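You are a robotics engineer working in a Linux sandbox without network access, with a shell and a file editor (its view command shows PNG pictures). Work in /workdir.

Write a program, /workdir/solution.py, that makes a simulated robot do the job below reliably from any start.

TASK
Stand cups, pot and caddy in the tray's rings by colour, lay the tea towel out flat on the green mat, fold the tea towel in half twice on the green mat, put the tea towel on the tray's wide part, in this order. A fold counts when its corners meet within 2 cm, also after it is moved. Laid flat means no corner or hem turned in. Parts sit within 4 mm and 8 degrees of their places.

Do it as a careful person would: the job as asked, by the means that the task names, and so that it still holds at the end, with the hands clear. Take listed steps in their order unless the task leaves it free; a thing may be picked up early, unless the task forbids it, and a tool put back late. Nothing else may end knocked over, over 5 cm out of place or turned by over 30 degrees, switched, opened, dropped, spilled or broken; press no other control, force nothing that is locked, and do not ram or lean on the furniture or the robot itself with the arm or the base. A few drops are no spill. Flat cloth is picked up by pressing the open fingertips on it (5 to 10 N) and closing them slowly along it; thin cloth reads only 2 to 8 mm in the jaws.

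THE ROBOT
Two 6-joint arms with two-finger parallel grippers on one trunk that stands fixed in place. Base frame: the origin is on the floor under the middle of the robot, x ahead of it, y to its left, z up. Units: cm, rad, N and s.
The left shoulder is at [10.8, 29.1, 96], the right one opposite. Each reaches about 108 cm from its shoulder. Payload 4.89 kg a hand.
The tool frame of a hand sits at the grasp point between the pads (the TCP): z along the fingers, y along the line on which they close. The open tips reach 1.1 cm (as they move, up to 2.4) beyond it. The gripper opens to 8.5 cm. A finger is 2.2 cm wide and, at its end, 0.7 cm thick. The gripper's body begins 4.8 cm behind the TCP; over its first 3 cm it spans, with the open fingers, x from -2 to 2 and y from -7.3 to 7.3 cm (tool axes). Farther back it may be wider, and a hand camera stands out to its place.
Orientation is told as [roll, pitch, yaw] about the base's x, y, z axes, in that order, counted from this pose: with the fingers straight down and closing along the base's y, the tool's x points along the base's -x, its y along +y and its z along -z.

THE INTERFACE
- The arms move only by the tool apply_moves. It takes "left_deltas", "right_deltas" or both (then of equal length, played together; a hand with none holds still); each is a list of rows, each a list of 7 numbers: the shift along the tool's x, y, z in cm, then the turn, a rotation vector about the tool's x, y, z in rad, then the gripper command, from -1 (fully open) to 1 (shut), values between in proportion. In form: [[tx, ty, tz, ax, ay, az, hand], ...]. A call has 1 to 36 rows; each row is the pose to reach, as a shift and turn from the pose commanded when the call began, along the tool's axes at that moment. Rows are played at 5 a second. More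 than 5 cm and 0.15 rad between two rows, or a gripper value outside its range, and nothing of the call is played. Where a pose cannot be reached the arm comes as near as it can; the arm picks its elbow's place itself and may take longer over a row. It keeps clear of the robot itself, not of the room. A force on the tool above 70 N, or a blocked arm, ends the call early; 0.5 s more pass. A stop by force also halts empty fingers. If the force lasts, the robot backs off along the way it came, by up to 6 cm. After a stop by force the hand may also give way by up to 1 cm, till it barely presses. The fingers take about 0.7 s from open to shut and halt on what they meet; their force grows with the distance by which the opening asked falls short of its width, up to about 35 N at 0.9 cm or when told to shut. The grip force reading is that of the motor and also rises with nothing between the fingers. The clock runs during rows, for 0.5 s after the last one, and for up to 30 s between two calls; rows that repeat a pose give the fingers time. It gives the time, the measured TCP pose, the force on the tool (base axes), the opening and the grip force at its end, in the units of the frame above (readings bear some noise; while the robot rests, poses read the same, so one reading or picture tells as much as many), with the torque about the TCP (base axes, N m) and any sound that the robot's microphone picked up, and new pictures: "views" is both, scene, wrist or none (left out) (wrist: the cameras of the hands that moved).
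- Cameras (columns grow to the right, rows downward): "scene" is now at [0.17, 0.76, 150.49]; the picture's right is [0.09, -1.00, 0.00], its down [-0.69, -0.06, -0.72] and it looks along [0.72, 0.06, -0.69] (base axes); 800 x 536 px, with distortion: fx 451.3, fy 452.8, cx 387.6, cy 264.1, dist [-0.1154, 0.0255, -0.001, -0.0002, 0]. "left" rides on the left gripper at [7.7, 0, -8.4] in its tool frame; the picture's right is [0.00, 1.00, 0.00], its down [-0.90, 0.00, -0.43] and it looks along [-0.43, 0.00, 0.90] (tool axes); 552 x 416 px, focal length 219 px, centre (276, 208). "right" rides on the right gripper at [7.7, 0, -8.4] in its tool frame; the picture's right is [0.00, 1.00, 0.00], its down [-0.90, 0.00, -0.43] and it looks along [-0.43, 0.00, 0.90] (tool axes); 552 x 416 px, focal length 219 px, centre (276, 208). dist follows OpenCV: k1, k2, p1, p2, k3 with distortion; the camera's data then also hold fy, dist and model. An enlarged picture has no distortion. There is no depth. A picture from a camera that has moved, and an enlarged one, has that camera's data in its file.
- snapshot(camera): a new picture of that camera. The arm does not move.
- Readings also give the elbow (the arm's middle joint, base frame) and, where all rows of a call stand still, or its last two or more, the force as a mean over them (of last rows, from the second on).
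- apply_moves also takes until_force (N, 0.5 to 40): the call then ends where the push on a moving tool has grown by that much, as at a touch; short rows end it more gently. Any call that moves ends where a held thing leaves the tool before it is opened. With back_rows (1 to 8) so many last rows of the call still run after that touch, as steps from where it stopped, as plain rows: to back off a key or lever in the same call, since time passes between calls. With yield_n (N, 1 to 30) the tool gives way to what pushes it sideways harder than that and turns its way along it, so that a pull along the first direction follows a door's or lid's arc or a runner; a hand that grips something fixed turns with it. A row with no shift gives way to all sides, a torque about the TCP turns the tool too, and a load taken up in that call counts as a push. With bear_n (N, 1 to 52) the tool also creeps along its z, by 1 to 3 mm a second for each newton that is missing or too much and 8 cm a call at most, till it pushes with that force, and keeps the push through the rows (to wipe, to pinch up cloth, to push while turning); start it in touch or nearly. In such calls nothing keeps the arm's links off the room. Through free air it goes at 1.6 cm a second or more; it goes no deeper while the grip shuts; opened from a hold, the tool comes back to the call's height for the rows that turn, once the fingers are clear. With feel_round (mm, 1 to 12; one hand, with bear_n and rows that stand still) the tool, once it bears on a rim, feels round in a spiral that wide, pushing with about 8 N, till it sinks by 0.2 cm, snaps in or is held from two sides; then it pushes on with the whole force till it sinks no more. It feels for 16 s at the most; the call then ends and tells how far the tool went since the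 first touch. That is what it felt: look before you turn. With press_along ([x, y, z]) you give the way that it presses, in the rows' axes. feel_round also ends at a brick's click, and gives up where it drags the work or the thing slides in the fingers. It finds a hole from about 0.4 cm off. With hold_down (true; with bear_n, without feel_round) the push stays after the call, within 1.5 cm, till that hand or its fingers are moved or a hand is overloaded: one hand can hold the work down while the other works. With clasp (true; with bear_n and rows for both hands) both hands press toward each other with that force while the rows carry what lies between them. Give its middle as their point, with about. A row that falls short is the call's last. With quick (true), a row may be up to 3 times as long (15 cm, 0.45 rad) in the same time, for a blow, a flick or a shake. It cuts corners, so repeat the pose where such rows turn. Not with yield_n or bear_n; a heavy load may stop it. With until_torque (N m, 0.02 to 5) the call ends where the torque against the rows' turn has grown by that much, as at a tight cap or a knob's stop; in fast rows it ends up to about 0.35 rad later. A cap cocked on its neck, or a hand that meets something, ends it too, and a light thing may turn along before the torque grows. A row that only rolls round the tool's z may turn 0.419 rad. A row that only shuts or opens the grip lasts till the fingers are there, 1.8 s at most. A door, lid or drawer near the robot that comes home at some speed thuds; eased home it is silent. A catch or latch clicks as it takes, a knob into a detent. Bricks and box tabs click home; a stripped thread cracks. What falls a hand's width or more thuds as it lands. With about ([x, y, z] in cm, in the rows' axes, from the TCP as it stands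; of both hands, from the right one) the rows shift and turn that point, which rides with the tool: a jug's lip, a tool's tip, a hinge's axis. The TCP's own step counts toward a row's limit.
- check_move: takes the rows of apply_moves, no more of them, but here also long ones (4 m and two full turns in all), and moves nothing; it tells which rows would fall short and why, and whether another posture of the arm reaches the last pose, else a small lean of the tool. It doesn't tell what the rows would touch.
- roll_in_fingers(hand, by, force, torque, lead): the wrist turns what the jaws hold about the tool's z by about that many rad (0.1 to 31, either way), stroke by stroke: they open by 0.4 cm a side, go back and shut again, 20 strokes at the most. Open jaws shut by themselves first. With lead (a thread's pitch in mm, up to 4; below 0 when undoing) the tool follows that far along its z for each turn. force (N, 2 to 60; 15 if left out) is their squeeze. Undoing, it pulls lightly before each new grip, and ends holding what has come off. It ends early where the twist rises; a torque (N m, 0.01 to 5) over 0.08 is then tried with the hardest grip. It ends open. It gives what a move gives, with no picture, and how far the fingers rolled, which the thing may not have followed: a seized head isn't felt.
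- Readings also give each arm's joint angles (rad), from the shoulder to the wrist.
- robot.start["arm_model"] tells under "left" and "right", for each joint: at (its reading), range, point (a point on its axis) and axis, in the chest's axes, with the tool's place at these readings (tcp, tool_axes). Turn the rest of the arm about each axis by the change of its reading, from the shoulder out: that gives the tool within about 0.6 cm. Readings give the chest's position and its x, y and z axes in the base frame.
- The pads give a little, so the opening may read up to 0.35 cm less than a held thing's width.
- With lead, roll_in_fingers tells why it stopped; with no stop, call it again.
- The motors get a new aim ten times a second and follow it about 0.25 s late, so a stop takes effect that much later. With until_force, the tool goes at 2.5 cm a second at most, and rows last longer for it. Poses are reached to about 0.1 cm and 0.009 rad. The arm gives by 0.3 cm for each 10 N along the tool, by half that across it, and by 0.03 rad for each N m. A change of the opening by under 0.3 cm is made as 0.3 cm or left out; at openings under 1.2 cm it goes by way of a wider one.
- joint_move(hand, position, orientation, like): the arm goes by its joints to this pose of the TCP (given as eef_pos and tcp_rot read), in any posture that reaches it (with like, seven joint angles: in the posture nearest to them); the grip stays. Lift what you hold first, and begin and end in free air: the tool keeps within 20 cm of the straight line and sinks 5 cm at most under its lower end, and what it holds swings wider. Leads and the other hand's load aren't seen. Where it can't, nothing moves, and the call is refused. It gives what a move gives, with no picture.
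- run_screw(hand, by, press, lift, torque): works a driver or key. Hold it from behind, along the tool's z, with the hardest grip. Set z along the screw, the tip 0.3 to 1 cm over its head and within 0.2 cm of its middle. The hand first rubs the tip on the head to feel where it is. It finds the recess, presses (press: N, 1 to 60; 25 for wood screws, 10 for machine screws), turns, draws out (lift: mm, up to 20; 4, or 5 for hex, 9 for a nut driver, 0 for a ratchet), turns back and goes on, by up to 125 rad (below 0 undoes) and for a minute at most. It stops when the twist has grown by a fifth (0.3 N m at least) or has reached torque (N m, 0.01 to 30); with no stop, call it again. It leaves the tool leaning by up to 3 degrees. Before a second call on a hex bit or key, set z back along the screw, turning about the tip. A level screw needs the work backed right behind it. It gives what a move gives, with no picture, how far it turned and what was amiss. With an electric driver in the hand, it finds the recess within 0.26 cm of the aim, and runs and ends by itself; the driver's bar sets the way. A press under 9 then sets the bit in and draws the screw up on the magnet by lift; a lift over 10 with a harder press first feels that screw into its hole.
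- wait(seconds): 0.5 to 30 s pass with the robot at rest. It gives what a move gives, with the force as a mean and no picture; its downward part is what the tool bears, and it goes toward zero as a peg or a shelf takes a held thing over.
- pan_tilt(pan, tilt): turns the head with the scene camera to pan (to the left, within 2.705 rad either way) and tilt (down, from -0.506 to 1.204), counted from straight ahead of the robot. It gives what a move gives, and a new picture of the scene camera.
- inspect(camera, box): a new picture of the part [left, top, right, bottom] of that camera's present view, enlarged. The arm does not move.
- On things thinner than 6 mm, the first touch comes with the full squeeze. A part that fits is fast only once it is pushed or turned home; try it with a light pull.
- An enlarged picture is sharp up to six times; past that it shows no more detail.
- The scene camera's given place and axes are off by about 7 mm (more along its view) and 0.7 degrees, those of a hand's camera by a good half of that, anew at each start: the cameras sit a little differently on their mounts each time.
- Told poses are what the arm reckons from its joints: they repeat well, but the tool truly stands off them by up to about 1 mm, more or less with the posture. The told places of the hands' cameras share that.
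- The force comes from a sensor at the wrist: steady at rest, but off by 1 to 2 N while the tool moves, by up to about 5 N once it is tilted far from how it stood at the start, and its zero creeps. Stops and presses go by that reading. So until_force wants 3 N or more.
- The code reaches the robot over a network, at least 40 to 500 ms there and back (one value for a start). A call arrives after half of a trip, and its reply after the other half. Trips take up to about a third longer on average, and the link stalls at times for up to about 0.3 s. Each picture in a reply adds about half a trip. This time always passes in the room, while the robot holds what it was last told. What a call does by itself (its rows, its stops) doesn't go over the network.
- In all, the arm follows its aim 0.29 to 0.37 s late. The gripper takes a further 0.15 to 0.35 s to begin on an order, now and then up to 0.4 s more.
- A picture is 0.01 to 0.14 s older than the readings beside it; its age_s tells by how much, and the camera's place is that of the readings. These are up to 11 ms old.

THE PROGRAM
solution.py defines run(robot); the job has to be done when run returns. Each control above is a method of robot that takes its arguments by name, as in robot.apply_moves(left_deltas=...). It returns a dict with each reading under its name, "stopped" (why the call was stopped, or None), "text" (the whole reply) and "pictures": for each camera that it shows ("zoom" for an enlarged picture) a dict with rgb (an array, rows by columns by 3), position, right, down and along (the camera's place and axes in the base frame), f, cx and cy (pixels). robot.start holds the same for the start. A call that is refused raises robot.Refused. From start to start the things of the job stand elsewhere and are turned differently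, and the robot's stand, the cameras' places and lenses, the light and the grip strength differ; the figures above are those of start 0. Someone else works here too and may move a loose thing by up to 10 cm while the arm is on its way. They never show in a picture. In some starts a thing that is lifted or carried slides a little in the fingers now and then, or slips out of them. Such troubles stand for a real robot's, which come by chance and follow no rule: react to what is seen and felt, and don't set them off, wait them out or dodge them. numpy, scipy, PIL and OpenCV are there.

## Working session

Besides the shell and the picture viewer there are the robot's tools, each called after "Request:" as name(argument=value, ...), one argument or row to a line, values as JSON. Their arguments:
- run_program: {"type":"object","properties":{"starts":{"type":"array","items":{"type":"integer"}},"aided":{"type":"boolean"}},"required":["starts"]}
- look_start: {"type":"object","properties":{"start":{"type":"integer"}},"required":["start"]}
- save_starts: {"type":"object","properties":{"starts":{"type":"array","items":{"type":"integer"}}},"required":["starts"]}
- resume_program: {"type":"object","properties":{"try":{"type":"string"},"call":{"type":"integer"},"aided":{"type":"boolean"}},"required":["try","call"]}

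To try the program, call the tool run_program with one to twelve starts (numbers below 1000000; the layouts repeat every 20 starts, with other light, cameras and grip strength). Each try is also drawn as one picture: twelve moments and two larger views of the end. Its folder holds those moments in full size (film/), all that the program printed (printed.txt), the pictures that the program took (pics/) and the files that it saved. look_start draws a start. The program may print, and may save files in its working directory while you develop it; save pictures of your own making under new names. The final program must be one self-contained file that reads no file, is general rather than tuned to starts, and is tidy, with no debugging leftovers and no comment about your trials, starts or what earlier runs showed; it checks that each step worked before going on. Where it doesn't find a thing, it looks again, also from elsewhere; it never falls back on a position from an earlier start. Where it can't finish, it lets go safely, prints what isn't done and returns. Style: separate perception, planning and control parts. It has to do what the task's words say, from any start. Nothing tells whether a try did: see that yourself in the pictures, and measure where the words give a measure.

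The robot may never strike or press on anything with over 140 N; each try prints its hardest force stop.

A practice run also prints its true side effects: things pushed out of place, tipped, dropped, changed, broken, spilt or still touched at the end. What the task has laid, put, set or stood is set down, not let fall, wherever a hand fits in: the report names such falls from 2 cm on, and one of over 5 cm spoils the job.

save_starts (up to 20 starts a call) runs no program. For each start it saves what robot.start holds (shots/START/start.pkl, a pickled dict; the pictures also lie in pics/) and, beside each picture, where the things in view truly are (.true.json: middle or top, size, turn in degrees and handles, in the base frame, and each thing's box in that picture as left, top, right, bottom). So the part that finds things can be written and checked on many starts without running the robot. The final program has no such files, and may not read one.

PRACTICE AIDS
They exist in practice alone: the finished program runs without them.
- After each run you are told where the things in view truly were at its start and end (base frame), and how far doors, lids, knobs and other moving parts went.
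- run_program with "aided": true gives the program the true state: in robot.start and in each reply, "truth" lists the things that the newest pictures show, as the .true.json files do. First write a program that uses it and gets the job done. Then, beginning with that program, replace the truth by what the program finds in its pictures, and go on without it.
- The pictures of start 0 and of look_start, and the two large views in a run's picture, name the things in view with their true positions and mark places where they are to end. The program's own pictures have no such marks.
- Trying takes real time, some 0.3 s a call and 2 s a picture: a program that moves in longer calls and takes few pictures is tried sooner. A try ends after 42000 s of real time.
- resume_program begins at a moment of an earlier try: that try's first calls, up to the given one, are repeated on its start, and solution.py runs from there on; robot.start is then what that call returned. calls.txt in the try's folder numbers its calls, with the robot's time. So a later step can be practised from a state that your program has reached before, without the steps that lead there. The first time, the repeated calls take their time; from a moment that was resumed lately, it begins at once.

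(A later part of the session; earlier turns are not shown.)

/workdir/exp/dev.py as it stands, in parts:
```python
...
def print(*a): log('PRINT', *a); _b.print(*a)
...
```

```bash
cd /workdir; cat src/62_cloth.py src/70_table.py src/74_towel.py src/90_run.py; cat exp/dev.py build.sh exp/x1.py
```

```text
# ======================================================================================
# Control: pinching, stretching and letting go of cloth
# ======================================================================================

PRESS = 6.0
GIVE_PER_NEWTON = 0.03


def take_cloth(rig, pinches, clear_z):
    """Presses the open fingertips on the cloth, shuts them and checks that they hold it."""
    rig.rise(pinches, clear_z, BRISK)
    rig.preset(pinches, PINCH_OPENING)
    rig.move({hand: [pinch.at(pinch.spot, clear_z), pinch.pose.shifted(4.0 * UP)]
              for hand, pinch in pinches.items()})
    unloaded = {hand: rig.force(hand)[2] for hand in pinches}
    rig.move({hand: [pinch.pose.shifted(0.8 * UP), pinch.pose] for hand, pinch in pinches.items()}, GENTLE)
    for _ in range(2):
        excess = {hand: rig.force(hand)[2] - unloaded[hand] - PRESS for hand in pinches}
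        rows = {hand: [rig.pose(hand).shifted(newtons * GIVE_PER_NEWTON * UP)]
                for hand, newtons in excess.items() if not -3.0 < newtons < 4.0}
        if rows:
            rig.play(rows)
    rig.grip(pinches, 0.0)
    if not all(holds_cloth(rig, hand) for hand in pinches):
        raise Trouble("the fingers did not catch the towel")


def holds_cloth(rig, hand):
    return rig.asked[hand] == 0.0 and rig.opening(hand) > 0.07


def pull_taut(rig, limit):
    """Moves the hands apart along y until the cloth between them is taut; returns its span."""
    span = rig.tip("left")[1] - rig.tip("right")[1]
    shift = np.array([0.0, max(limit - span, 0.0) / 2, 0.0])
    paths = {hand: [rig.pose(hand), rig.pose(hand).shifted(sign * shift)]
             for hand, sign in zip(HANDS, (1, -1))}
    rig.play(path_rows(paths, 0.3), until_force=3.0)
    if not all(holds_cloth(rig, hand) for hand in HANDS):
        raise Trouble("the towel slipped out of the fingers")
    return rig.tip("left")[1] - rig.tip("right")[1]


def release_cloth(rig, hands):
    rig.grip(hands, PINCH_OPENING)
    rig.move({hand: [pose.shifted(1.5 * UP), rig.arms[hand].placing(
        np.zeros(3), pose.position + 9.0 * UP, pose.yaw, pose.lean)]
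        for hand in hands for pose in [rig.pose(hand)]}, STEADY)

# ======================================================================================
# The job: getting to know the table
# ======================================================================================

@dataclass
class Table:
    z: float
    mat: Rectangle

    @property
    def near_x(self):
        return self.mat.centre[0] - self.mat.width / 2

    @property
    def left_y(self):
        return self.mat.centre[1] + self.mat.length / 2

    @property
    def tray_side(self):
        """The corners of the region that holds the tray, the things and the heaped towel."""
        return self.mat.centre + (-32.0, 0.0), self.mat.centre + (32.0, 75.0)


def locate_mat(rig):
    """The table with its rough height, and the head's view of it; looked for from several places."""
    for attempt, (x, y) in enumerate(((60.0, -15.0), (68.0, -35.0), (62.0, 0.0))):
        rig.move({"left": [PARKED["left"]], "right": [Pose([x, y, 108.0])]})
        from_hand = rig.look("right")
        rig.park(HANDS)
        if attempt:
            rig.turn_head(0.2 * (-1) ** attempt, 0.8)
        from_head = rig.look("scene")
        z = guess_table_height(from_head, from_hand)
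        mat = z and find_mat(from_head, z)
        if mat:
            return Table(z, mat), from_head
    raise Trouble("the green mat was not found")


def touch_table(rig, table):
    """The table's exact height, felt with the fingertips on the mat."""
    def tip_at(z):
        return Pose.placing(tip_reach(3.0) * UP, at_height(table.mat.point(-0.3, 0.4), z), 0.0, (0, 0))

    rig.preset(["right"], 3.0)
    rig.go("right", tip_at(table.z + 15), tip_at(table.z + 7))
    if not rig.go_until_touch("right", tip_at(table.z - 7), pace=0.4):
        raise Trouble("the table was not felt under the mat")
    z = rig.tip("right")[2]
    rig.rise(["right"], z + 15)
    return z


def calibrate_cameras(rig, table):
    """Finds each camera's colour cast and true mounting; returns the mat's exact outline."""
    targets = {"right": table.mat.point(-0.4, 0.45), "left": table.mat.point(0.75, 0.4)}
    pictures = {hand: [] for hand in targets}
    rig.preset(HANDS, FULLY_OPEN)
    for station in ((36, 1.1, -0.15), (30, 0.4, 0.4), (44, 0.0, 0.0), (38, -1.1, -0.1)):
        rig.move({hand: [rig.arms[hand].viewpoint(at_height(target, table.z), *station)]
                  for hand, target in targets.items()})
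        for hand in targets:
            pictures[hand].append(rig.picture(hand))
    rig.park(HANDS)
    pictures["scene"] = [rig.picture("scene", at_height(table.mat.corners(3.0), table.z))]
    mat = table.mat
    for camera, shots in pictures.items():
        opening = FULLY_OPEN if camera in HANDS else None
        white = table_white([View(shot, opening=opening) for shot in shots], mat, table.z)
        mount, mat, misfit = calibrate_mount(shots, white, opening, mat, table.z)
        if misfit > 1.0:
            raise Trouble(f"the {camera} camera does not show the mat's edges clearly")
        rig.whites[camera], rig.mounts[camera] = white, mount
    return mat


def measure_table(rig):
    table, view = locate_mat(rig)
    table.z = touch_table(rig, table)
    table.mat = find_mat(view, table.z) or table.mat
    table.mat = calibrate_cameras(rig, table)
    return table

# ======================================================================================
# The job: spreading and folding the towel
# ======================================================================================

AHEAD, LEFTWARD = np.array([1.0, 0.0]), np.array([0.0, 1.0])


def look_at_mat(rig, table):
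    """The towel as the right hand's camera sees it from above the mat."""
    middle = np.array([table.near_x + 19.0, table.mat.centre[1]])
    rig.move({"left": [Pose([table.near_x + 5.0, table.left_y + 22.0, table.z + 24.0], -0.6)],
              "right": [rig.arms["right"].viewpoint(at_height(middle, table.z), 52.0)]})
    frame = Rectangle(middle + 2.0 * AHEAD, LEFTWARD, table.mat.length + 4, 48.0)
    return TowelOnMat(rig.look("right", at_height(frame.corners(), table.z)), table.mat, table.z)


def drag_onto_mat(rig, table, hand, pinch):
    """Lifts the towel by one point and lays it out across the mat, behind the hand."""
    take_cloth(rig, {hand: pinch}, table.z + 12)
    hang = math.hypot(TOWEL_LENGTH, TOWEL_WIDTH) - 2.0
    end = np.array([table.near_x + 26.0, table.left_y - 5.0])
    way = unit([0.42, 1.0])
    turned = wrap(2 * (angle_of(way) - pinch.pose.yaw)) / 2
    track = [pinch.at(end - min(back, 44.0) * way, table.z + height, turned)
             for back, height in laying_track(hang, drag=0.0)]
    rig.go(hand, pinch.at(pinch.spot, table.z + 10), pinch.at(pinch.spot, table.z + hang + 2), *track, pace=4.0)
    release_cloth(rig, [hand])


def fetch_towel(rig, table):
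    """Brings the heaped towel from beside the tray onto the mat."""
    low, high = table.tray_side
    rig.park(["right"])
    spots = stripe_spots(rig.look("scene"), low, high, table.z)
    middle = at_height(spots.mean(axis=0), table.z)
    rig.go("left", rig.arms["left"].viewpoint(middle, 34.0, 0.0, -0.2))
    spots = stripe_spots(rig.look("left"), middle[:2] - 25, middle[:2] + 25, table.z - 1.5, 0.25)
    heap = Rectangle.around(spots)
    outward = heap.along * np.sign(heap.along[1])
    end = spots[np.argmax(spots @ outward)]
    inward = unit(spots[np.linalg.norm(spots - end, axis=1) < 5].mean(axis=0) - end)
    pinch, _ = plan_pinch(rig.arms["left"], end + 1.8 * inward, inward, table.z)
    drag_onto_mat(rig, table, "left", pinch)


def spread_by(rig, table, pinches, turns):
    """Lifts the towel with both hands, pulls it taut and lays it out on the mat."""
    take_cloth(rig, pinches, table.z + 12)
    between = pinches["left"].spot - pinches["right"].spot
    first = (pinches["left"].spot + pinches["right"].spot) / 2
    middle = np.array([table.near_x + 2.0, table.left_y - TOWEL_LENGTH / 2 - 4.0])
    span, swing = max(np.linalg.norm(between) - 2.0, 21.0), math.pi / 2 - angle_of(between)
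    hang = TOWEL_WIDTH if span > 31 else TOWEL_LENGTH

    def poses(centre, half, height, share=1.0):
        return {hand: pinches[hand].at(centre + sign * half, table.z + height, share * turns[hand])
                for hand, sign in zip(HANDS, (1, -1))}

    def follow(stations, pace):
        rig.move({hand: [station[hand] for station in stations] for hand in HANDS}, pace)

    follow([poses(first + share * (middle - first),
                  span / 2 * heading(angle_of(between) + wrap(swing) * share), height * (hang + 3), share)
            for share, height in ((0.0, 0.3), (0.25, 0.8), (0.6, 1.0), (1.0, 1.0))], 4.0)
    span = pull_taut(rig, math.hypot(TOWEL_LENGTH, TOWEL_WIDTH)) - 1.0
    hang = TOWEL_WIDTH - HEM_INSET if span > 31 else TOWEL_LENGTH - HEM_INSET
    end = np.array([min(table.near_x + 4.0 + hang, 97.0), middle[1]])
    follow([poses(end - min(back, end[0] - table.near_x) * AHEAD, span / 2 * LEFTWARD, height)
            for back, height in laying_track(hang)], STEADY)
    release_cloth(rig, HANDS)


def lay_flat(rig, table):
    for _ in range(8):
        towel = look_at_mat(rig, table)
        flat = towel.flat_outline()
        if flat:
            return flat
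        try:
            plans = plan_spreads(rig.arms, towel.tips(), table.z)
            if plans:
                spread_by(rig, table, *plans[0])
            else:
                tip = max(towel.tips(), key=lambda tip: tip.likeness)
                pinch, _ = plan_pinch(rig.arms["right"], tip_spot(tip), unit(tip.along + tip.across), table.z)
                drag_onto_mat(rig, table, "right", pinch)
        except Trouble as trouble:
            print(f"Looking again: {trouble}.")
            rig.grip(HANDS, PINCH_OPENING)
            rig.rise(HANDS, table.z + 15)
    raise Trouble("the towel could not be laid flat")

def run(robot):
    rig = Rig(robot)
    table = measure_table(rig)
    seat_tea_set(rig, table)

# ---------------- development wrapper (not part of the final program) ----------------
import time as _time, pickle as _pickle, traceback as _tb, builtins as _b, os as _os
np.set_printoptions(precision=2, suppress=True, linewidth=200)
_LOG = open('log.txt', 'a'); _T0 = _time.time(); TRUTH = {}; CAP = [1500]
START = int(_os.getcwd().split('start')[-1].split('_')[0]) if 'start' in _os.getcwd() else -1
def log(*a): _b.print(*a, file=_LOG, flush=True)
def print(*a): log('PRINT', *a); _b.print(*a)
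class _Spy:
    def __init__(s, robot):
        s.r = robot; s.start = robot.start; s.Refused = robot.Refused; s.n = 0; s.pics = 0; s.note(robot.start)
    def note(s, reply):
        t = reply.get('truth')
        if t:
            TRUTH['all'] = t
            for x in t: TRUTH[x['name']] = x
    def __getattr__(s, name):
        def call(**kw):
            if _time.time() - _T0 > CAP[0]: raise RuntimeError('dev time cap')
            s.n += 1; r = getattr(s.r, name)(**kw); s.note(r)
            if name in ('snapshot', 'inspect'):
                s.pics += 1; t = TRUTH.get('tea towel', {})
                log(f"{s.n:3d} pic {kw['camera']}", 'towel', t.get('own_corners'), t.get('lies_open'), t.get('top_z'))
            else:
                hs = [h for h in HANDS if h + '_deltas' in kw]
                n = len(kw[hs[0] + '_deltas']) if hs else 0
                log(f"{s.n:3d} real {_time.time()-_T0:4.0f} t {r['time']:5.1f} n{n}", *[f"{h[0]} {r[h+'_eef_pos']} {np.array(r[h+'_tcp_rot'])} F{r[h+'_ft_force']} w{r[h+'_width']} g{r[h+'_gripper_force']}" for h in hs],
                    (r['stopped'] or '')[:70], *[x[:150] for x in r['text'].split('\n') if 'reach' in x or 'short' in x or 'sound' in x])
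            return r
        return call
def _traced(name, show):
    f = globals().get(name)
    if f is None: return
    def g(*a, **k):
        r = f(*a, **k)
        try: log('   >', name, show(r, *a))
        except Exception as e: log('   >', name, 'show failed', e)
        return r
    globals()[name] = g
_NM = {'cup': 'small tea cup', 'pot': 'sugar pot', 'caddy': 'tea caddy'}
def _err(t):
    c = [x for x in TRUTH.get('all', []) if x['name'] == _NM[t.kind.name]]
    if not c: return ''
    x = min(c, key=lambda x: distance(x['centre'][:2], t.foot[:2]))
    return f"err {t.foot - np.r_[x['centre'][:2], x['foot_top_z'][0]]} tilt {x['tilt']}"
def _terr(t):
    x = TRUTH.get('tea tray')
    return x and f"err {t.centre - x['centre'][:2]} {math.degrees(wrap(t.yaw - math.radians(x['yaw']))):.1f}"
_depth = [0]
_traced('touch_table', lambda r, *a: r)
_traced('calibrate_mount', lambda r, *a: (r[0], r[1].centre, round(r[2], 2)))
_traced('survey_tea_set', lambda r, *a: [(t.kind.name, t.foot, round(t.score, 2), _err(t)) for t in r.things])
_traced('refine_tray', lambda r, *a: (r[0].centre, round(r[1], 2), _terr(r[0])))
_traced('plan_carry', lambda r, *a: r)
_rt = refine_thing
def refine_thing(views, *a, **k):
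    r = _rt(views, *a, **k)
    if len(views) == 1: log('   > refine_thing', r.kind.name, r.foot, 'from', a[0].foot, round(r.score, 2), _err(r))
    return r
_traced('plan_spreads', lambda r, arms, tips, z: ([(t.place, 'B' if t.blue else 'W', round(t.likeness, 2)) for t in tips], r and ({h: (p.spot, round(p.pose.yaw, 2), p.pose.lean) for h, p in r[0][0].items()}, r[0][1])))
_traced('pull_taut', lambda r, *a: r)
_N = [0]
def draw_towel(tw, k=1):
    im = np.clip(tw.top.rgb * tw.top.seen[..., None], 0, 255).astype(np.uint8).copy(); tips = tw.tips() if len(tw.outline) else []
    P = lambda p: tuple(int(round(v)) for v in ((p - tw.top.low) / tw.CELL)[::-1])
    for t in tips:
        c = (255, 0, 0) if t.likeness > .6 else (255, 160, 0)
        cv2.line(im, P(t.place), P(t.place + 3 * t.along), c, 1)
    im = np.ascontiguousarray(im[::-1, ::-1]); H, W = im.shape[:2]
    for t in tips:
        x, y = P(t.place - 2 * unit(t.along + t.across)); cv2.putText(im, f"{'B' if t.blue else 'W'}{t.likeness:.2f}".replace('0.', '.'), (W - x - 14, H - y + 4), 0, 0.4, (255, 255, 255))
    _N[0] += 1; cv2.imwrite(f'top{_N[0]:02d}.png', im[60:, :, ::-1])
    r = Rectangle.around(tw.outline) if len(tw.outline) else None
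    return f"top{_N[0]} area {tw.area:.0f}", r and f"{r.centre} {r.length:.1f} x {r.width:.1f} dir {math.degrees(angle_of(r.along)):.0f} dent {r.margin(tw.outline).max():.1f}"
_traced('look_at_mat', lambda r, *a: draw_towel(r))
def _keep(rig, table, **more):
    _pickle.dump(dict(start={k: v for k, v in rig.robot.start.items() if k in ('arm_model', 'chest position', 'pictures')}, mounts=rig.mounts, whites=rig.whites, z=table.z, mat=table.mat.__dict__, **more), open('state.pkl', 'wb'))
def _restore(robot, folder):
    st = _pickle.load(open(f'/workdir/runs/{folder}/state.pkl', 'rb'))
    robot.start = dict(robot.start, **st['start']); rig = Rig(robot); rig.mounts, rig.whites = st['mounts'], st['whites']
    rig.asked = {h: (0.0 if rig.opening(h) < 1.5 else rig.opening(h)) for h in HANDS}
    return rig, Table(st['z'], Rectangle(**st['mat'])), st
#EXTRA#
_run = run
def run(robot):
    try: _run(_Spy(robot))
    except BaseException:
        log(_tb.format_exc()); raise
    log('END real', round(_time.time() - _T0))
#!/bin/bash
# ./build.sh -> final solution.py ; ./build.sh dev [extra.py] -> with logging wrapper
cd /workdir
cat src/*.py > solution.py
if [ "$1" = dev ]; then
  sed '/^#EXTRA#/,$d' exp/dev.py >> solution.py
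  shift; for f in "$@"; do cat "$f" >> solution.py; done
  sed '1,/^#EXTRA#/d' exp/dev.py >> solution.py
fi
python3 -m py_compile solution.py && wc -l solution.py; rm -rf __pycache__
def run(robot):
    rig = Rig(robot); table = measure_table(rig); _keep(rig, table)
    if START in (14, 4):
        CAP[0] = 1100
        if START == 4:
            _sr = globals()['sight_ring']
            globals()['sight_ring'] = lambda rig, ts, th, g: _sr(rig, ts, th, g) + (np.array([0, 0.35, 0]) if th.kind is not CUP else 0)
        seat_tea_set(rig, table)
    else:
        CAP[0] = 1300
        fetch_towel(rig, table)
        try: log('check', {k: v for k, v in robot.r.check_move(left_deltas=[[0,0,-5,0,0,0,0]]).items() if k in ('text','stopped')}, {k: v for k, v in robot.r.check_move(left_deltas=[[0,-50,0,0,0,0,0]], right_deltas=[[-30,40,20,0,0,0,0]]).items()})
        except Exception as e: log('check failed', e)
        lay_flat(rig, table)
```

```bash
cd /workdir; cat src/72_tea_set.py; cat tmp/lg.sh tmp/load.py tmp/mont.py; ls runs/008_start1 runs/008_start1/pics runs/008_start1/film
```

```text
# ======================================================================================
# The job: cups, pot and caddy into their rings
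# ======================================================================================

@dataclass
class TeaSet:
    """The tray, the kind that each ring is meant for, and the things that were found."""
    tray: Tray
    kinds: list
    things: list
    towel_spots: np.ndarray

    def seated(self, ring):
        return next((thing for thing in self.things if thing.kind is self.kinds[ring]
                     and distance(thing.foot[:2], self.tray.seat(ring)[:2]) < 0.45), None)

    @property
    def loose(self):
        seated = [self.seated(ring) for ring in range(4)]
        return [thing for thing in self.things if thing not in seated]

    def obstacles_for(self, thing):
        return Obstacles(self.tray, [other for other in self.things if other is not thing],
                         self.towel_spots)


def view_tray_side(rig, table, variant):
    """Views of the tray's side of the table from the head and from two places of the left hand."""
    low, high = table.tray_side
    middle = at_height([(low[0] + high[0]) / 2, table.left_y + 12], table.z)
    swing = 0.35 * (0, 1, -1)[variant % 3]
    rig.park(["left"])
    views = [rig.look("scene", at_height(list(itertools.product(
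        (low[0] + 4, high[0] - 2), (table.left_y - 12, table.left_y + 42))), table.z))]
    for aside, yaw in ((8.0, swing - 0.5), (-8.0, swing + 0.5)):
        rig.go("left", rig.arms["left"].viewpoint(middle + (0, aside, 0), 38.0, yaw, 0.15))
        views.append(rig.look("left"))
    return views


def survey_tea_set(rig, table, variant, known=None):
    """Finds the tray and the things. Rings that things hide keep the kinds known before."""
    views = view_tray_side(rig, table, variant)
    tray, fit = refine_tray(views, known.tray, known.things) if known else (None, 0.0)
    tray = tray if fit > 0.5 else find_tray(views, *table.tray_side, table.z)
    kinds = tray and (known.kinds if known else ring_kinds(views, tray))
    if not kinds:
        raise Trouble("the tray and its rings were not found")
    return TeaSet(tray, kinds, find_things(views, *table.tray_side, tray),
                  stripe_spots(views[0], *table.tray_side, table.z))


def holds_thing(rig, kind):
    return rig.asked["left"] + 0.15 < rig.opening("left") < 2 * kind.radius + 0.2


def pick_up(rig, thing, grasp, table):
    """Looks at the thing from close by, grips it and lifts it to the carrying height."""
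    width, rise = 2 * thing.kind.radius, (table.z + CARRY_HEIGHT - thing.foot[2]) * UP
    rig.preset(["left"], width + PICK_GAP)
    rig.go("left", grasp.pose(thing.foot + rise))
    view = rig.look("left")
    seen = refine_thing([view], thing, 1.0)
    if seen.score < 0.4 or colour_share([view], thing.kind, seen.foot[None])[0] < 0.45:
        raise Trouble(f"the {thing.kind.name} is no longer where it was")
    thing.foot = seen.foot
    if rig.go_until_touch("left", grasp.pose(thing.foot + 5.0 * UP), grasp.pose(thing.foot),
                          pace=0.5, force=6.0):
        raise Trouble(f"the fingers met something above the {thing.kind.name}")
    rig.grip(["left"], width - SQUEEZE)
    if not holds_thing(rig, thing.kind):
        raise Trouble(f"the {thing.kind.name} is not between the fingers")
    rig.go("left", grasp.pose(thing.foot + rise), pace=2.0)


def sight_ring(rig, tea_set, thing, grasp):
    """Updates the tray's pose from the hand's camera; returns the held foot in tool axes."""
    view, pose = rig.look("left"), rig.pose("left")
    meant = Thing(thing.kind, pose.place_of(grasp.foot_in_hand))
    held = refine_thing([view], meant, 1.3, np.array([pose.axes[:, 1], UP]))
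    held = held if held.score > 0.5 else meant
    others = [other for other in tea_set.things if other is not thing]
    tray, fit = refine_tray([view], tea_set.tray, others + [held], reach=0.6)
    if fit < 0.35:
        raise Trouble("the tray is no longer where it was")
    tea_set.tray = tray
    return (held.foot - pose.position) @ pose.axes


def lower_into_ring(rig, tea_set, thing, ring, grasp):
    """Steers the held thing over its ring by sight and lowers it till it stands on the floor."""
    def over_seat(height):
        return grasp.holding(in_hand, tea_set.tray.seat(ring) + height * UP)

    def on_floor():
        return rig.pose("left").place_of(in_hand)[2] < tea_set.tray.floor_z + 0.35

    in_hand = grasp.foot_in_hand
    rig.go("left", over_seat(CARRY_HEIGHT - Tray.FLOOR), pace=STEADY)
    in_hand = sight_ring(rig, tea_set, thing, grasp)
    for _ in range(2):
        rig.go("left", over_seat(1.9), pace=1.5)
        in_hand = sight_ring(rig, tea_set, thing, grasp)
        rig.go_until_touch("left", over_seat(1.3), over_seat(-0.7), pace=0.2)
        if not on_floor():
            rig.feel_for_hole("left")
        if on_floor() and holds_thing(rig, thing.kind):
            return tea_set.tray.seat(ring)
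    raise Trouble(f"the {thing.kind.name} does not go into its ring")


def let_go_of(rig, kind):
    rig.grip(["left"], 2 * kind.radius + RELEASE_GAP)
    rig.go("left", rig.pose("left").shifted((CARRY_HEIGHT - Tray.FLOOR) * UP), pace=2.0)


def put_back(rig, thing, grasp, table):
    above = grasp.pose(at_height(thing.foot, table.z + CARRY_HEIGHT))
    rig.rise(["left"], above.position[2])
    rig.go("left", above, pace=STEADY)
    rig.go_until_touch("left", grasp.pose(thing.foot - 0.5 * UP), pace=0.4)
    let_go_of(rig, thing.kind)


def fill_ring(rig, table, tea_set, ring):
    """Brings the handiest loose thing of the ring's kind into the ring."""
    kind, arm = tea_set.kinds[ring], rig.arms["left"]
    plans = [(*plan_carry(arm, thing, tea_set.tray.seat(ring), tea_set.obstacles_for(thing)), thing)
             for thing in tea_set.loose if thing.kind is kind]
    cost, at_pick, at_ring, thing = min(plans, key=lambda plan: plan[0], default=(math.inf,) * 4)
    if cost == math.inf:
        raise Trouble(f"no {kind.name} was found within reach")
    pick_up(rig, thing, at_pick, table)
    try:
        thing.foot = lower_into_ring(rig, tea_set, thing, ring, at_ring)
    except Trouble:
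        if holds_thing(rig, kind):
            put_back(rig, thing, at_pick, table)
        raise
    let_go_of(rig, kind)


def seat_tea_set(rig, table, tea_set=None):
    """Fills the rings until a fresh look shows each thing in its own; returns that look."""
    for attempt in range(10):
        try:
            tea_set = survey_tea_set(rig, table, attempt, tea_set)
            empty = [ring for ring in ring_order(rig.arms["left"], tea_set.tray)
                     if not tea_set.seated(ring)]
            if not empty:
                return tea_set
            for ring in empty:
                fill_ring(rig, table, tea_set, ring)
        except Trouble as trouble:
            print(f"Looking again: {trouble}.")
        rig.rise(["left"], table.z + 22)
        rig.preset(["left"], FULLY_OPEN)
    raise Trouble("not all of the cups, pot and caddy could be stood in their rings")
#!/bin/bash
# lg.sh RUN FROM TO [WIDTH]: compact log
sed -n "$2,$3p" /workdir/runs/$1/log.txt | sed -e 's/np.float64(\([^)]*\))/\1/g; s/array(\(\[[^]]*\]\))/\1/g; s/\([0-9]\.[0-9][0-9]\)[0-9]\+/\1/g; s/ real / /; s/, /,/g; s/  */ /g; s/stopped in row/STOP/; s/ g[0-9.-]*//g' | cut -c1-${4:-260}
import glob,pickle,json,time,sys,os
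for f in sorted(glob.glob('/workdir/src/*.py')): exec(compile(open(f).read(),f,'exec'))
def thing(truth, name): return [t for t in truth if t['name'] == name]
def data(s): return pickle.load(open(f'/workdir/runs/006_start{s}/data.pkl','rb'))
def loadpic(f):
    p=json.load(open(f[:-4]+'.json')); p['rgb']=cv2.imread(f)[...,::-1].copy(); return p
def save(img,f='m'): cv2.imwrite(f'/workdir/tmp/{f}.png',np.clip(img,0,255).astype(np.uint8)[...,::-1])
def tile(ims,cols):
    h=max(i.shape[0] for i in ims); w=max(i.shape[1] for i in ims); rows=-(-len(ims)//cols)
    W=np.zeros((h*rows,w*cols,3),np.float32)
    for k,i in enumerate(ims): W[k//cols*h:k//cols*h+i.shape[0],k%cols*w:k%cols*w+i.shape[1]]=i
    return W
SS=(0,3,5,7,9,12,14,16)
np.set_printoptions(precision=2,suppress=True,linewidth=160)
import sys
from PIL import Image, ImageDraw
def mont(files, out, cols=3, w=None):
    ims=[Image.open(f).convert('RGB') for f in files]
    if w: ims=[im.resize((w,int(im.height*w/im.width)),Image.LANCZOS) for im in ims]
    cw=max(i.width for i in ims); ch=max(i.height for i in ims)
    rows=(len(ims)+cols-1)//cols
    W=Image.new('RGB',(cw*cols,ch*rows)); d=ImageDraw.Draw(W)
    for k,(im,f) in enumerate(zip(ims,files)):
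        W.paste(im,((k%cols)*cw,(k//cols)*ch)); d.text(((k%cols)*cw+3,(k//cols)*ch+2),f.replace('runs/','').replace('pics/','').replace('.png',''),fill=(255,255,0),stroke_width=1,stroke_fill=(0,0,0))
    W.save(out)
if __name__=='__main__':
    mont(sys.argv[3:],'/workdir/tmp/m.png',int(sys.argv[1]),int(sys.argv[2]) or None)
runs/008_start1:
calls.txt
film
film.png
log.txt
pics
printed.txt
solution.py
state.pkl
top01.png
top02.png
top03.png
top04.png
top05.png
top06.png
top07.png

runs/008_start1/film:
00_0s.png
01_14s.png
02_25s.png
03_41s.png
04_58s.png
05_79s.png
06_91s.png
07_111s.png
08_124s.png
09_149s.png
10_167s.png
11_189s.png

runs/008_start1/pics:
000_left.json
000_left.png
000_right.json
000_right.png
000_scene.json
000_scene.png
002_right.json
002_right.png
005_scene.json
005_scene.png
012_right.json
012_right.png
013_left.json
013_left.png
015_right.json
015_right.png
016_left.json
016_left.png
019_right.json
019_right.png
020_left.json
020_left.png
022_right.json
022_right.png
023_left.json
023_left.png
026_zoom.json
026_zoom.png
028_scene.json
028_scene.png
030_left.json
030_left.png
044_zoom.json
044_zoom.png
055_zoom.json
055_zoom.png
066_zoom.json
066_zoom.png
076_zoom.json
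076_zoom.png
086_zoom.json
086_zoom.png
100_zoom.json
100_zoom.png
110_zoom.json
110_zoom.png
```

View /workdir/start0/pics/000_scene.png

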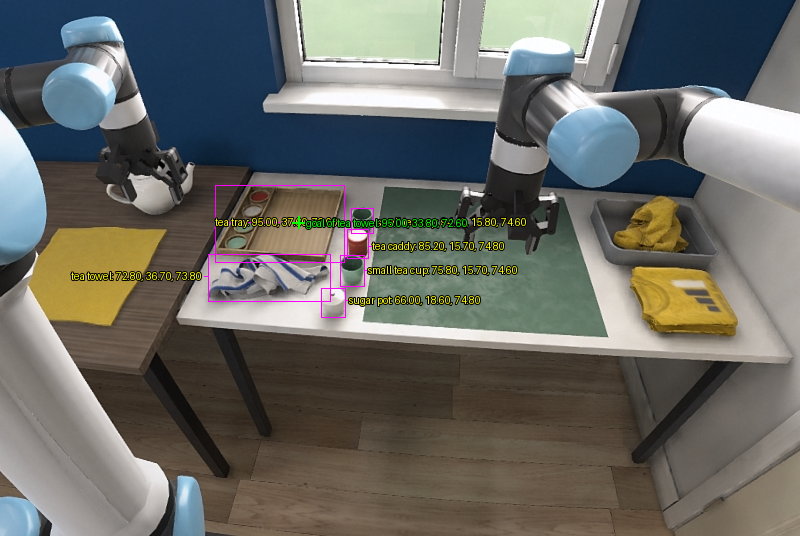

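```bash
cd /workdir; tmp/lg.sh 008_start1 20 130 210; python3 - <<'E'
import json
for t in json.load(open('/workdir/shots/0/pics/000_scene.true.json')):
    if 'towel' in t['name'] or 'tray' in t['name']: print(t)
E
```

```text
 19 pic left towel [[67.2,50.2,72.1],[59.4,44.7,72.1],[65.4,24.5,72.1],[63.4,33.5,75.0]] 0.22 78.9
 20 73 t 32.3 n15 l [47.88,61.96,104.15] [-0. -0. 0.] F[-0.1,-0.4,0.4] w8.52 r [50.0,-50.07,103.94] [ 0. -0. 0.] F[-0.1,0.5,0.2] w8.52 
 21 pic scene towel [[67.2,50.2,72.1],[59.4,44.7,72.1],[65.4,24.5,72.1],[63.4,33.5,75.0]] 0.22 78.9
 > calibrate_mount ([-0.24, 0.23, 0.12,-0. , 0. , 0. ],[ 79.12,-15.25],0.09)
 > calibrate_mount ([-0.24, 0.33, 0.06, 0. ,-0.01, 0. ],[ 78.89,-15.25],0.07)
 > calibrate_mount ([-0.28,-0.01, 0.77, 0. , 0.01, 0.01],[ 78.89,-15.25],0.06)
 22 78 t 34.0 n1 r [50.01,-49.97,103.93] [ 0. -0. 0.] F[0.2,0.2,0.2] w8.52 
 23 pic scene towel [[67.2,50.2,72.1],[59.4,44.7,72.1],[65.4,24.5,72.1],[63.4,33.5,75.0]] 0.22 78.9
 24 84 t 36.6 n9 l [68.12,38.44,96.12] [-0. 0.21 0. ] F[-0.1,0.2,-0.2] w8.52 
 25 pic left towel [[67.2,50.2,72.1],[59.4,44.7,72.1],[65.4,24.5,72.1],[63.4,33.5,75.0]] 0.22 78.9
 26 93 t 40.8 n17 l [61.76,50.28,78.44] [ 0. 0. -1.55] F[0.0,0.0,0.3] w2.95 
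 27 105 t 42.7 n6 l [61.92,50.21,74.67] [ 0.01 0. -1.56] F[-0.9,-0.5,6.2] w2.95 
 28 119 t 44.2 n1 l [61.91,50.23,74.72] [ 0.01 0. -1.56] F[-1.1,0.3,8.2] w0.19 
 29 220 t 52.1 n36 l [61.5,-32.75,118.46] [ 0.49 -0.28 -2.04] F[-1.1,0.3,0.1] w0.19 
 30 262 t 56.5 n18 l [78.83,6.83,75.06] [ 0.01 0. -1.97] F[-0.9,0.1,0.8] w0.19 
 31 271 t 57.8 n1 l [78.84,6.84,75.05] [-0. -0. -1.97] F[-0.8,0.0,0.5] w3.0 
 32 278 t 59.5 n5 l [78.84,6.85,84.1] [-0. -0. -1.97] F[-0.2,0.1,-0.4] w3.0 
check {'stopped': None,'text': 'every row is in reach'} {'stopped': None,'text': 'every row is in reach','every row is in reach': '','truth': [{'name': 'tea tray','centre': [89.1,35.4,73.0],'size': [28.4,28.4,2
 33 284 t 62.7 n12 l [57.87,33.75,95.98] [-0. -0. -0.6] F[0.0,-0.5,-0.1] w3.0 r [66.99,-15.22,114.2] [0. 0.01 0. ] F[-0.1,-0.4,0.2] w8.52 
 34 pic right towel [[84.3,9.2,72.1],[75.9,-14.7,72.6],[64.1,-21.7,72.1],[66.0,-28.6,72.1]] 0.35 74.8
 > look_at_mat ('top1 area 455','[72.73 -9.39] 43.7 x 15.8 dir 61 dent 5.4')
 > plan_spreads ([([ 55.77,-25.22],'B',0.27),([ 65.99,-28.73],'B',0.35),([ 75.71,-21.2 ],'W',0.13),([ 76.24,-14.49],'W',0.0),([84.68, 9.34],'B',0.82),([79.73, 9.11],'B',0.05)],({'left': ([83.12, 8.09],-2.03,[-0
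 35 295 t 66.6 n15 l [83.14,8.08,78.35] [ 0. 0. -2.03] F[-0.2,-0.3,0.1] w3.0 r [65.2,-26.99,78.35] [0. 0. 1.11] F[0.0,-0.2,-0.2] w3.0 
 36 308 t 68.5 n6 l [83.12,8.11,74.53] [ 0. 0. -2.03] F[-1.0,0.3,2.8] w3.05 r [65.1,-26.99,74.7] [-0. -0.01 1.11] F[0.0,0.1,6.8] w3.05 
 37 316 t 69.5 n1 l [83.11,8.11,74.52] [-0. 0. -2.03] F[-1.1,0.3,4.2] w3.05 
 38 333 t 71.0 n1 l [83.13,8.09,74.7] [ 0. 0. -2.03] F[-1.3,0.6,7.9] w0.24 r [65.03,-26.96,74.74] [-0. -0.01 1.11] F[-1.8,0.1,8.2] w0.0 
PRINT Looking again: the fingers did not catch the towel.
 39 368 t 73.4 n1 l [83.12,8.08,74.73] [ 0. 0. -2.03] F[-0.3,0.3,0.2] w2.95 r [65.02,-26.94,74.82] [-0. -0.01 1.11] F[0.5,-0.1,0.5] w3.0 
 40 386 t 75.5 n7 l [83.09,8.12,86.63] [ 0. 0. -2.03] F[-0.5,-0.2,-0.2] w2.95 r [65.03,-26.96,86.62] [-0. -0.01 1.11] F[-0.2,0.1,-0.5] w3.0 
 41 398 t 78.8 n13 l [57.75,33.68,95.98] [-0.01 -0. -0.59] F[-0.8,0.1,-0.2] w2.95 r [67.06,-15.15,114.11] [-0. -0. 0.] F[-0.1,-0.3,-0.1] w3.0 
 42 pic right towel [[84.1,9.6,72.4],[76.1,-14.7,72.6],[63.9,-21.4,72.1],[66.3,-29.2,72.1]] 0.35 74.9
 > look_at_mat ('top2 area 450','[73.24 -9.44] 43.9 x 15.5 dir 60 dent 6.1')
 > plan_spreads ([([ 55.85,-24.86],'B',0.46),([ 66.49,-29.4 ],'B',0.99),([ 75.73,-21.35],'W',0.34),([ 76.44,-14.53],'B',0.0),([84.3 , 9.67],'W',0.41)],({'left': ([82.9 , 8.25],-2.0,[-0.,-0.]),'right': ([ 65.69,
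 43 414 t 82.7 n15 l [82.99,8.33,78.34] [ 0. 0. -2.] F[-0.6,0.0,0.0] w2.95 r [65.51,-27.52,78.35] [0.01 0. 1.14] F[-0.1,0.1,0.6] w3.0 
 44 427 t 84.7 n6 l [82.86,8.28,74.52] [ 0. 0. -2.] F[-0.8,0.6,2.1] w2.95 r [65.73,-27.62,74.65] [-0. 0. 1.14] F[0.0,0.3,7.1] w3.0 
 45 438 t 85.6 n1 l [82.86,8.28,74.51] [ 0. 0. -2.] F[-0.8,0.6,4.3] w2.95 
 46 509 t 91.3 n1 l [82.92,8.27,74.57] [ 0. 0. -2.] F[-0.8,0.2,5.4] w0.29 r [65.71,-27.57,74.68] [-0.01 -0. 1.14] F[-1.3,-0.1,7.5] w0.0 
PRINT Looking again: the fingers did not catch the towel.
 47 544 t 93.6 n1 l [82.91,8.27,74.59] [ 0. 0. -2.] F[-0.9,0.0,-0.2] w2.95 r [65.7,-27.56,74.73] [-0.01 -0. 1.14] F[0.8,-0.1,0.4] w3.0 
 48 560 t 95.7 n7 l [82.88,8.22,86.77] [ 0. 0. -2.] F[-1.0,0.0,-0.2] w2.95 r [65.72,-27.55,86.75] [-0.01 -0. 1.14] F[-0.2,0.3,-0.1] w3.0 
 49 571 t 99.0 n13 l [57.94,33.72,96.2] [ 0. 0. -0.6] F[-0.3,-0.2,-0.2] w2.95 r [67.09,-15.2,114.0] [-0.01 0. 0.01] F[-0.4,-0.1,-0.3] w3.0 
 50 pic right towel [[83.8,9.9,72.3],[76.1,-14.7,72.6],[63.6,-21.3,72.1],[66.4,-29.1,72.1]] 0.35 74.9
 > look_at_mat ('top3 area 450','[73.13 -9.45] 44.2 x 15.4 dir 60 dent 6.1')
 > plan_spreads ([([ 55.75,-25.01],'B',0.34),([ 66.7,-29.4],'B',0.97),([ 75.6 ,-21.51],'W',0.35),([ 76.48,-14.46],'W',0.0),([84.25,10.33],'W',0.18)],({'left': ([82.88, 8.87],-1.99,[-0.,-0.]),'right': ([ 65.82,-
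 51 587 t 102.7 n14 l [82.86,8.9,78.31] [-0. 0. -1.98] F[-0.7,-0.4,0.2] w2.95 r [65.68,-27.51,78.42] [ 0.01 -0. 1.15] F[-0.3,0.0,0.6] w3.0 
 52 594 t 104.8 n6 l [82.85,8.84,74.52] [ 0. 0. -1.99] F[0.0,-0.2,2.0] w2.95 r [65.84,-27.6,74.6] [-0. -0. 1.15] F[-1.1,-0.4,7.5] w3.05 
 53 598 t 105.7 n1 l [82.85,8.84,74.51] [-0. 0. -1.99] F[0.0,0.0,4.0] w2.95 
 54 608 t 107.2 n1 l [82.85,8.86,74.57] [-0. 0. -1.99] F[-0.9,0.3,5.2] w0.24 r [65.83,-27.56,74.64] [ 0. -0. 1.15] F[-1.9,0.5,6.5] w0.0 
PRINT Looking again: the fingers did not catch the towel.
 55 620 t 108.9 n1 l [82.84,8.86,74.52] [-0. 0. -1.99] F[-0.5,0.0,0.6] w3.05 r [65.86,-27.57,74.64] [ 0. -0. 1.15] F[0.1,-0.3,1.6] w3.0 
 56 627 t 111.0 n7 l [82.79,8.8,86.84] [-0. 0. -1.99] F[-0.8,-0.3,-0.5] w3.05 r [65.74,-27.57,86.86] [ 0. -0. 1.15] F[0.2,-0.4,-0.4] w3.0 
 57 633 t 114.2 n12 l [57.87,33.74,95.89] [-0. 0. -0.6] F[-0.2,0.1,-0.2] w3.05 r [66.92,-15.16,114.02] [-0. -0. 0.] F[-0.1,-0.2,-0.1] w3.0 
 58 pic right towel [[83.6,9.9,72.5],[76.1,-14.8,72.6],[63.6,-21.3,72.1],[66.6,-29.6,72.1]] 0.35 74.9
 > look_at_mat ('top4 area 451','[73.13 -9.4 ] 44.4 x 15.4 dir 60 dent 6.2')
 > plan_spreads ([([ 55.79,-25.23],'B',0.28),([ 66.79,-29.68],'B',0.98),([ 75.61,-21.43],'W',0.33),([ 76.46,-14.51],'W',0.0),([83.71,10.08],'W',0.08)],({'left': ([82.38, 8.6 ],-1.97,[-0.,-0.]),'right': ([ 66. ,
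 59 640 t 117.9 n14 l [82.4,8.55,78.5] [ 0. 0. -1.97] F[-0.3,-0.7,0.1] w3.05 r [65.98,-27.84,78.4] [ 0. -0. 1.17] F[-0.7,-0.2,0.2] w3.0 
 60 648 t 119.8 n6 l [82.37,8.66,74.5] [ 0. 0. -1.97] F[-0.7,-0.3,1.6] w3.05 r [66.02,-27.86,74.6] [0. 0.01 1.17] F[-0.6,-0.2,6.1] w3.0 
 61 653 t 120.7 n1 l [82.37,8.66,74.48] [ 0. 0. -1.97] F[-0.9,-0.2,4.3] w3.05 
 62 668 t 122.2 n1 l [82.38,8.68,74.54] [ 0.01 -0.01 -1.97] F[-1.8,0.3,4.7] w0.24 r [66.01,-27.83,74.61] [-0.01 0. 1.17] F[-1.5,0.3,6.0] w0.0 
PRINT Looking again: the fingers did not catch the towel.
 63 686 t 124.1 n1 l [82.37,8.7,74.51] [ 0.01 -0.01 -1.97] F[-0.4,-0.2,0.7] w3.05 r [66.04,-27.84,74.61] [-0.01 0. 1.17] F[-0.3,-0.1,1.6] w3.0 
 64 702 t 126.2 n7 l [82.42,8.62,86.87] [ 0.01 -0.01 -1.97] F[-0.6,-0.2,-0.6] w3.05 r [65.97,-27.85,86.89] [-0.01 0. 1.17] F[0.1,0.1,-0.4] w3.0 
 65 715 t 129.3 n12 l [57.94,33.71,96.26] [-0. 0. -0.6] F[-0.5,-0.3,-0.2] w3.05 r [67.06,-15.2,114.01] [ 0. 0. -0.] F[-0.1,-0.1,-0.4] w3.0 
 66 pic right towel [[83.7,9.8,72.7],[76.1,-14.8,72.6],[63.6,-21.3,72.1],[66.8,-29.7,72.1]] 0.35 74.9
 > look_at_mat ('top5 area 451','[73.15 -9.32] 44.6 x 15.3 dir 61 dent 6.2')
 > plan_spreads ([([ 55.94,-25.5 ],'B',0.08),([ 67.02,-29.76],'B',0.99),([ 75.57,-21.49],'W',0.48),([ 76.48,-14.46],'W',0.0),([83.79,10.31],'W',0.07)],({'left': ([82.42, 8.84],-1.97,[-0.,-0.]),'right': ([ 66.23
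 67 729 t 133.1 n14 l [82.42,8.82,78.31] [ 0. 0. -1.97] F[0.1,0.6,0.2] w3.05 r [66.15,-27.98,78.46] [0.01 0. 1.18] F[0.0,0.2,0.6] w3.0 
 68 742 t 135.0 n6 l [82.41,8.85,74.48] [ 0. 0. -1.97] F[-0.4,-0.2,2.4] w3.05 r [66.26,-27.9,74.56] [ 0. -0. 1.18] F[-1.2,-0.2,6.4] w3.0 
 69 749 t 135.9 n1 l [82.41,8.85,74.47] [ 0. 0. -1.97] F[-0.6,0.0,3.8] w3.05 
 70 760 t 137.4 n1 l [82.4,8.85,74.53] [ 0. 0. -1.97] F[-1.6,0.0,5.8] w0.24 r [66.24,-27.84,74.63] [ 0. -0. 1.18] F[-1.6,0.8,7.4] w0.24 
 71 794 t 141.3 n16 l [54.91,6.9,103.63] [ 0. -0. -1.57] F[-0.3,-0.4,-0.4] w0.24 r [54.83,-31.22,103.63] [0. 0. 1.56] F[0.0,0.7,0.3] w0.24 
 72 815 t 143.7 n19 l [54.92,8.6,103.59] [ 0. -0.01 -1.57] F[-0.3,-2.8,-0.4] w0.24 r [54.76,-32.77,103.58] [0. 0. 1.56] F[-0.1,2.6,-0.3] w0.24 STOP 9 (left hand): the force on the tool changed by as much
 > pull_taut 41.36
 73 846 t 147.5 n15 l [82.35,8.02,75.06] [ 0. 0. -1.57] F[-0.3,-0.1,-0.3] w0.24 r [82.53,-32.55,75.12] [0. 0. 1.57] F[-0.2,0.1,0.0] w0.24 
 74 860 t 149.0 n1 l [82.35,8.01,75.05] [ 0. 0. -1.57] F[-0.5,0.4,-0.5] w3.05 r [82.54,-32.56,75.1] [0. 0. 1.57] F[-0.2,0.1,0.2] w3.05 
 75 875 t 150.7 n5 l [82.41,8.02,84.01] [ 0. 0. -1.57] F[-0.3,0.0,-0.4] w3.05 r [82.49,-32.57,84.14] [-0. 0. 1.57] F[-0.2,0.0,-0.3] w3.05 
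 76 888 t 154.2 n14 l [57.87,33.83,96.19] [ 0. 0. -0.6] F[-0.5,-0.6,-0.3] w3.05 r [66.86,-15.23,113.99] [ 0. -0.01 0. ] F[-0.1,-0.5,-0.1] w3.05 
 77 pic right towel [[84.3,9.4,72.4],[57.3,8.7,72.1],[61.4,-33.3,72.2],[84.5,-33.9,72.2]] 0.93 73.9
 > look_at_mat ('top6 area 1207','[ 70.5 -12.35] 44.2 x 29.2 dir 90 dent 2.8')
 > plan_spreads ([([ 58.72,-34.21],'B',0.1),([ 84.62,-34.46],'W',0.9),([84.24,10.1 ],'W',0.22),([57.35, 8.69],'W',0.88)],({'left': ([58.19, 6.81],-1.66,[-0.,-0.]),'right': ([ 83.59,-32.67],1.58,[-0., 0.])},{'le
 78 909 t 158.5 n16 l [58.25,6.75,78.34] [-0. -0. -1.66] F[-0.2,0.1,0.1] w3.05 r [83.5,-32.73,78.38] [ 0. -0. 1.59] F[0.1,0.6,0.5] w3.05 
 79 924 t 160.4 n6 l [58.23,6.88,74.52] [-0. -0. -1.67] F[-1.0,0.1,2.3] w3.05 r [83.59,-32.62,74.54] [0. 0.01 1.58] F[-0.6,0.3,3.1] w3.05 
 80 937 t 161.4 n1 l [58.23,6.88,74.49] [ 0. -0. -1.67] F[-1.5,0.2,5.0] w3.05 r [83.59,-32.61,74.54] [0. 0.01 1.58] F[-0.7,0.0,4.4] w3.05 
 81 967 t 162.9 n1 l [58.28,6.85,74.55] [ 0.01 -0. -1.67] F[0.9,-0.4,5.7] w0.0 r [83.6,-32.62,74.61] [0. 0.01 1.58] F[-0.7,0.0,7.1] w0.24 
PRINT Looking again: the fingers did not catch the towel.
 82 1003 t 164.8 n1 l [58.27,6.84,74.54] [ 0.01 -0. -1.67] F[-0.1,0.4,0.7] w3.0 r [83.59,-32.62,74.58] [0. 0.01 1.58] F[-0.2,0.1,1.1] w3.05 
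 83 1025 t 166.9 n7 l [58.28,6.75,86.86] [ 0. 0.01 -1.67] F[-0.8,-0.3,-0.1] w3.0 r [83.55,-32.62,86.81] [0. 0.01 1.58] F[-0.6,0.4,-0.2] w3.05 
 84 1041 t 170.4 n14 l [57.97,33.83,95.97] [-0.01 -0. -0.6 ] F[-0.5,-0.7,-0.2] w3.0 r [66.79,-15.34,114.01] [ 0. -0.01 0.01] F[0.1,-0.2,0.0] w3.05 
 85 pic right towel [[85.0,9.8,72.5],[56.2,8.7,72.1],[62.5,-33.1,72.2],[85.2,-33.7,72.2]] 0.95 74.0
 > look_at_mat ('top7 area 1235','[ 70.97 -12.24] 44.4 x 29.3 dir 91 dent 3.1')
 > plan_spreads ([([ 59.89,-34.25],'B',0.11),([ 85.37,-34.36],'B',0.0),([85.12,10.38],'W',0.2),([56.38, 8.71],'W',0.98)],({'left': ([57.89, 7.4 ],-1.49,[ 0.,-0.]),'right': ([ 61.22,-32.76],1.65,[-0., 0.])},{'le
 86 1061 t 174.5 n16 l [57.84,7.43,78.22] [-0. 0.01 -1.49] F[-0.8,0.1,-0.2] w3.0 r [61.08,-32.87,78.46] [0. 0. 1.65] F[0.2,0.1,0.2] w3.05 
 87 1078 t 176.4 n6 l [57.94,7.43,74.53] [ 0. 0. -1.49] F[-1.2,-0.6,2.5] w3.0 r [61.27,-32.74,74.59] [0. 0. 1.65] F[-0.5,0.4,4.6] w3.05 
 88 1097 t 177.4 n1 l [57.95,7.43,74.51] [ 0. 0. -1.49] F[-1.5,0.0,4.7] w3.0 
 89 1213 t 183.2 n1 l [58.06,7.37,74.57] [ 0.01 -0. -1.49] F[0.5,0.3,6.3] w0.29 r [61.28,-32.74,74.65] [-0.01 -0.01 1.65] F[0.6,0.4,7.5] w0.36 
 90 1267 t 186.1 n11 l [54.98,7.0,103.58] [-0.01 -0.01 -1.57] F[-0.4,-0.7,-0.4] w0.29 r [55.08,-31.25,103.66] [0.01 0.01 1.57] F[0.3,0.5,0.3] w0.29 
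 91 1313 t 188.7 n19 l [54.98,8.91,103.64] [-0.01 -0.01 -1.57] F[-1.1,-1.1,-0.3] w0.29 r [55.08,-33.15,103.62] [0.01 0.01 1.57] F[0.1,1.4,0.3] w0.29 STOP 10 (left hand): the force on the tool changed by as muc
 > pull_taut 42.06
Traceback (most recent call last):
 File "solution.py",line 1722,in run
 try: _run(_Spy(robot))
 ~~~~^^^^^^^^^^^^^
 File "solution.py",line 1719,in run
 lay_flat(rig,table)
 ~~~~~~~~^^^^^^^^^^^^
 File "solution.py",line 1609,in lay_flat
 spread_by(rig,table,*plans[0])
 ~~~~~~~~~^^^^^^^^^^^^^^^^^^^^^^^
 File "solution.py",line 1595,in spread_by
 follow([poses(end - min(back,end[0] - table.near_x) * AHEAD,span / 2 * LEFTWARD,height)
  File "<stdin>", line 3, in <module>
TypeError: string indices must be integers, not 'str'
```

```bash
cd /workdir; python3 - <<'E'
import json
d=json.load(open('/workdir/shots/0/pics/000_scene.true.json'))
print(type(d), list(d)[:5])
for k,v in d.items():
    if isinstance(v,list):
        for t in v:
            if 'towel' in t['name'] or 'tray' in t['name']: print(t)
    else: print(k,v)
E
python3 tmp/mont.py 2 760 runs/008_start1/pics/100_zoom.png runs/008_start1/pics/110_zoom.png runs/008_start1/pics/044_zoom.png runs/008_start1/pics/086_zoom.png
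```

```text
<class 'dict'> ['time_s', 'things']
time_s 0.0
{'name': 'tea tray', 'centre': [95.0, 37.6, 73.0], 'size': [28.4, 28.4, 2.0], 'yaw': -90.0, 'tilt': 0, 'foot_top_z': [72.0, 74.0], 'box': [215, 185, 344, 262]}
{'name': 'tea towel', 'centre': [72.8, 36.7, 73.8], 'corners': [[78.2, 22.4, 72.1], [71.5, 49.4, 72.2], [66.4, 48.2, 72.4], [69.4, 26.0, 72.1]], 'top_z': 78.1, 'own_corners': [[71.5, 49.4, 72.2], [67.0, 41.7, 72.1], [78.2, 22.4, 72.1], [68.9, 30.4, 74.0]], 'lies_open': 0.19, 'box': [208, 254, 330, 301]}
{'name': "tray's wide part", 'top': [95.0, 33.8, 72.6], 'size': [19.4, 27.0], 'yaw': -90.0}
```

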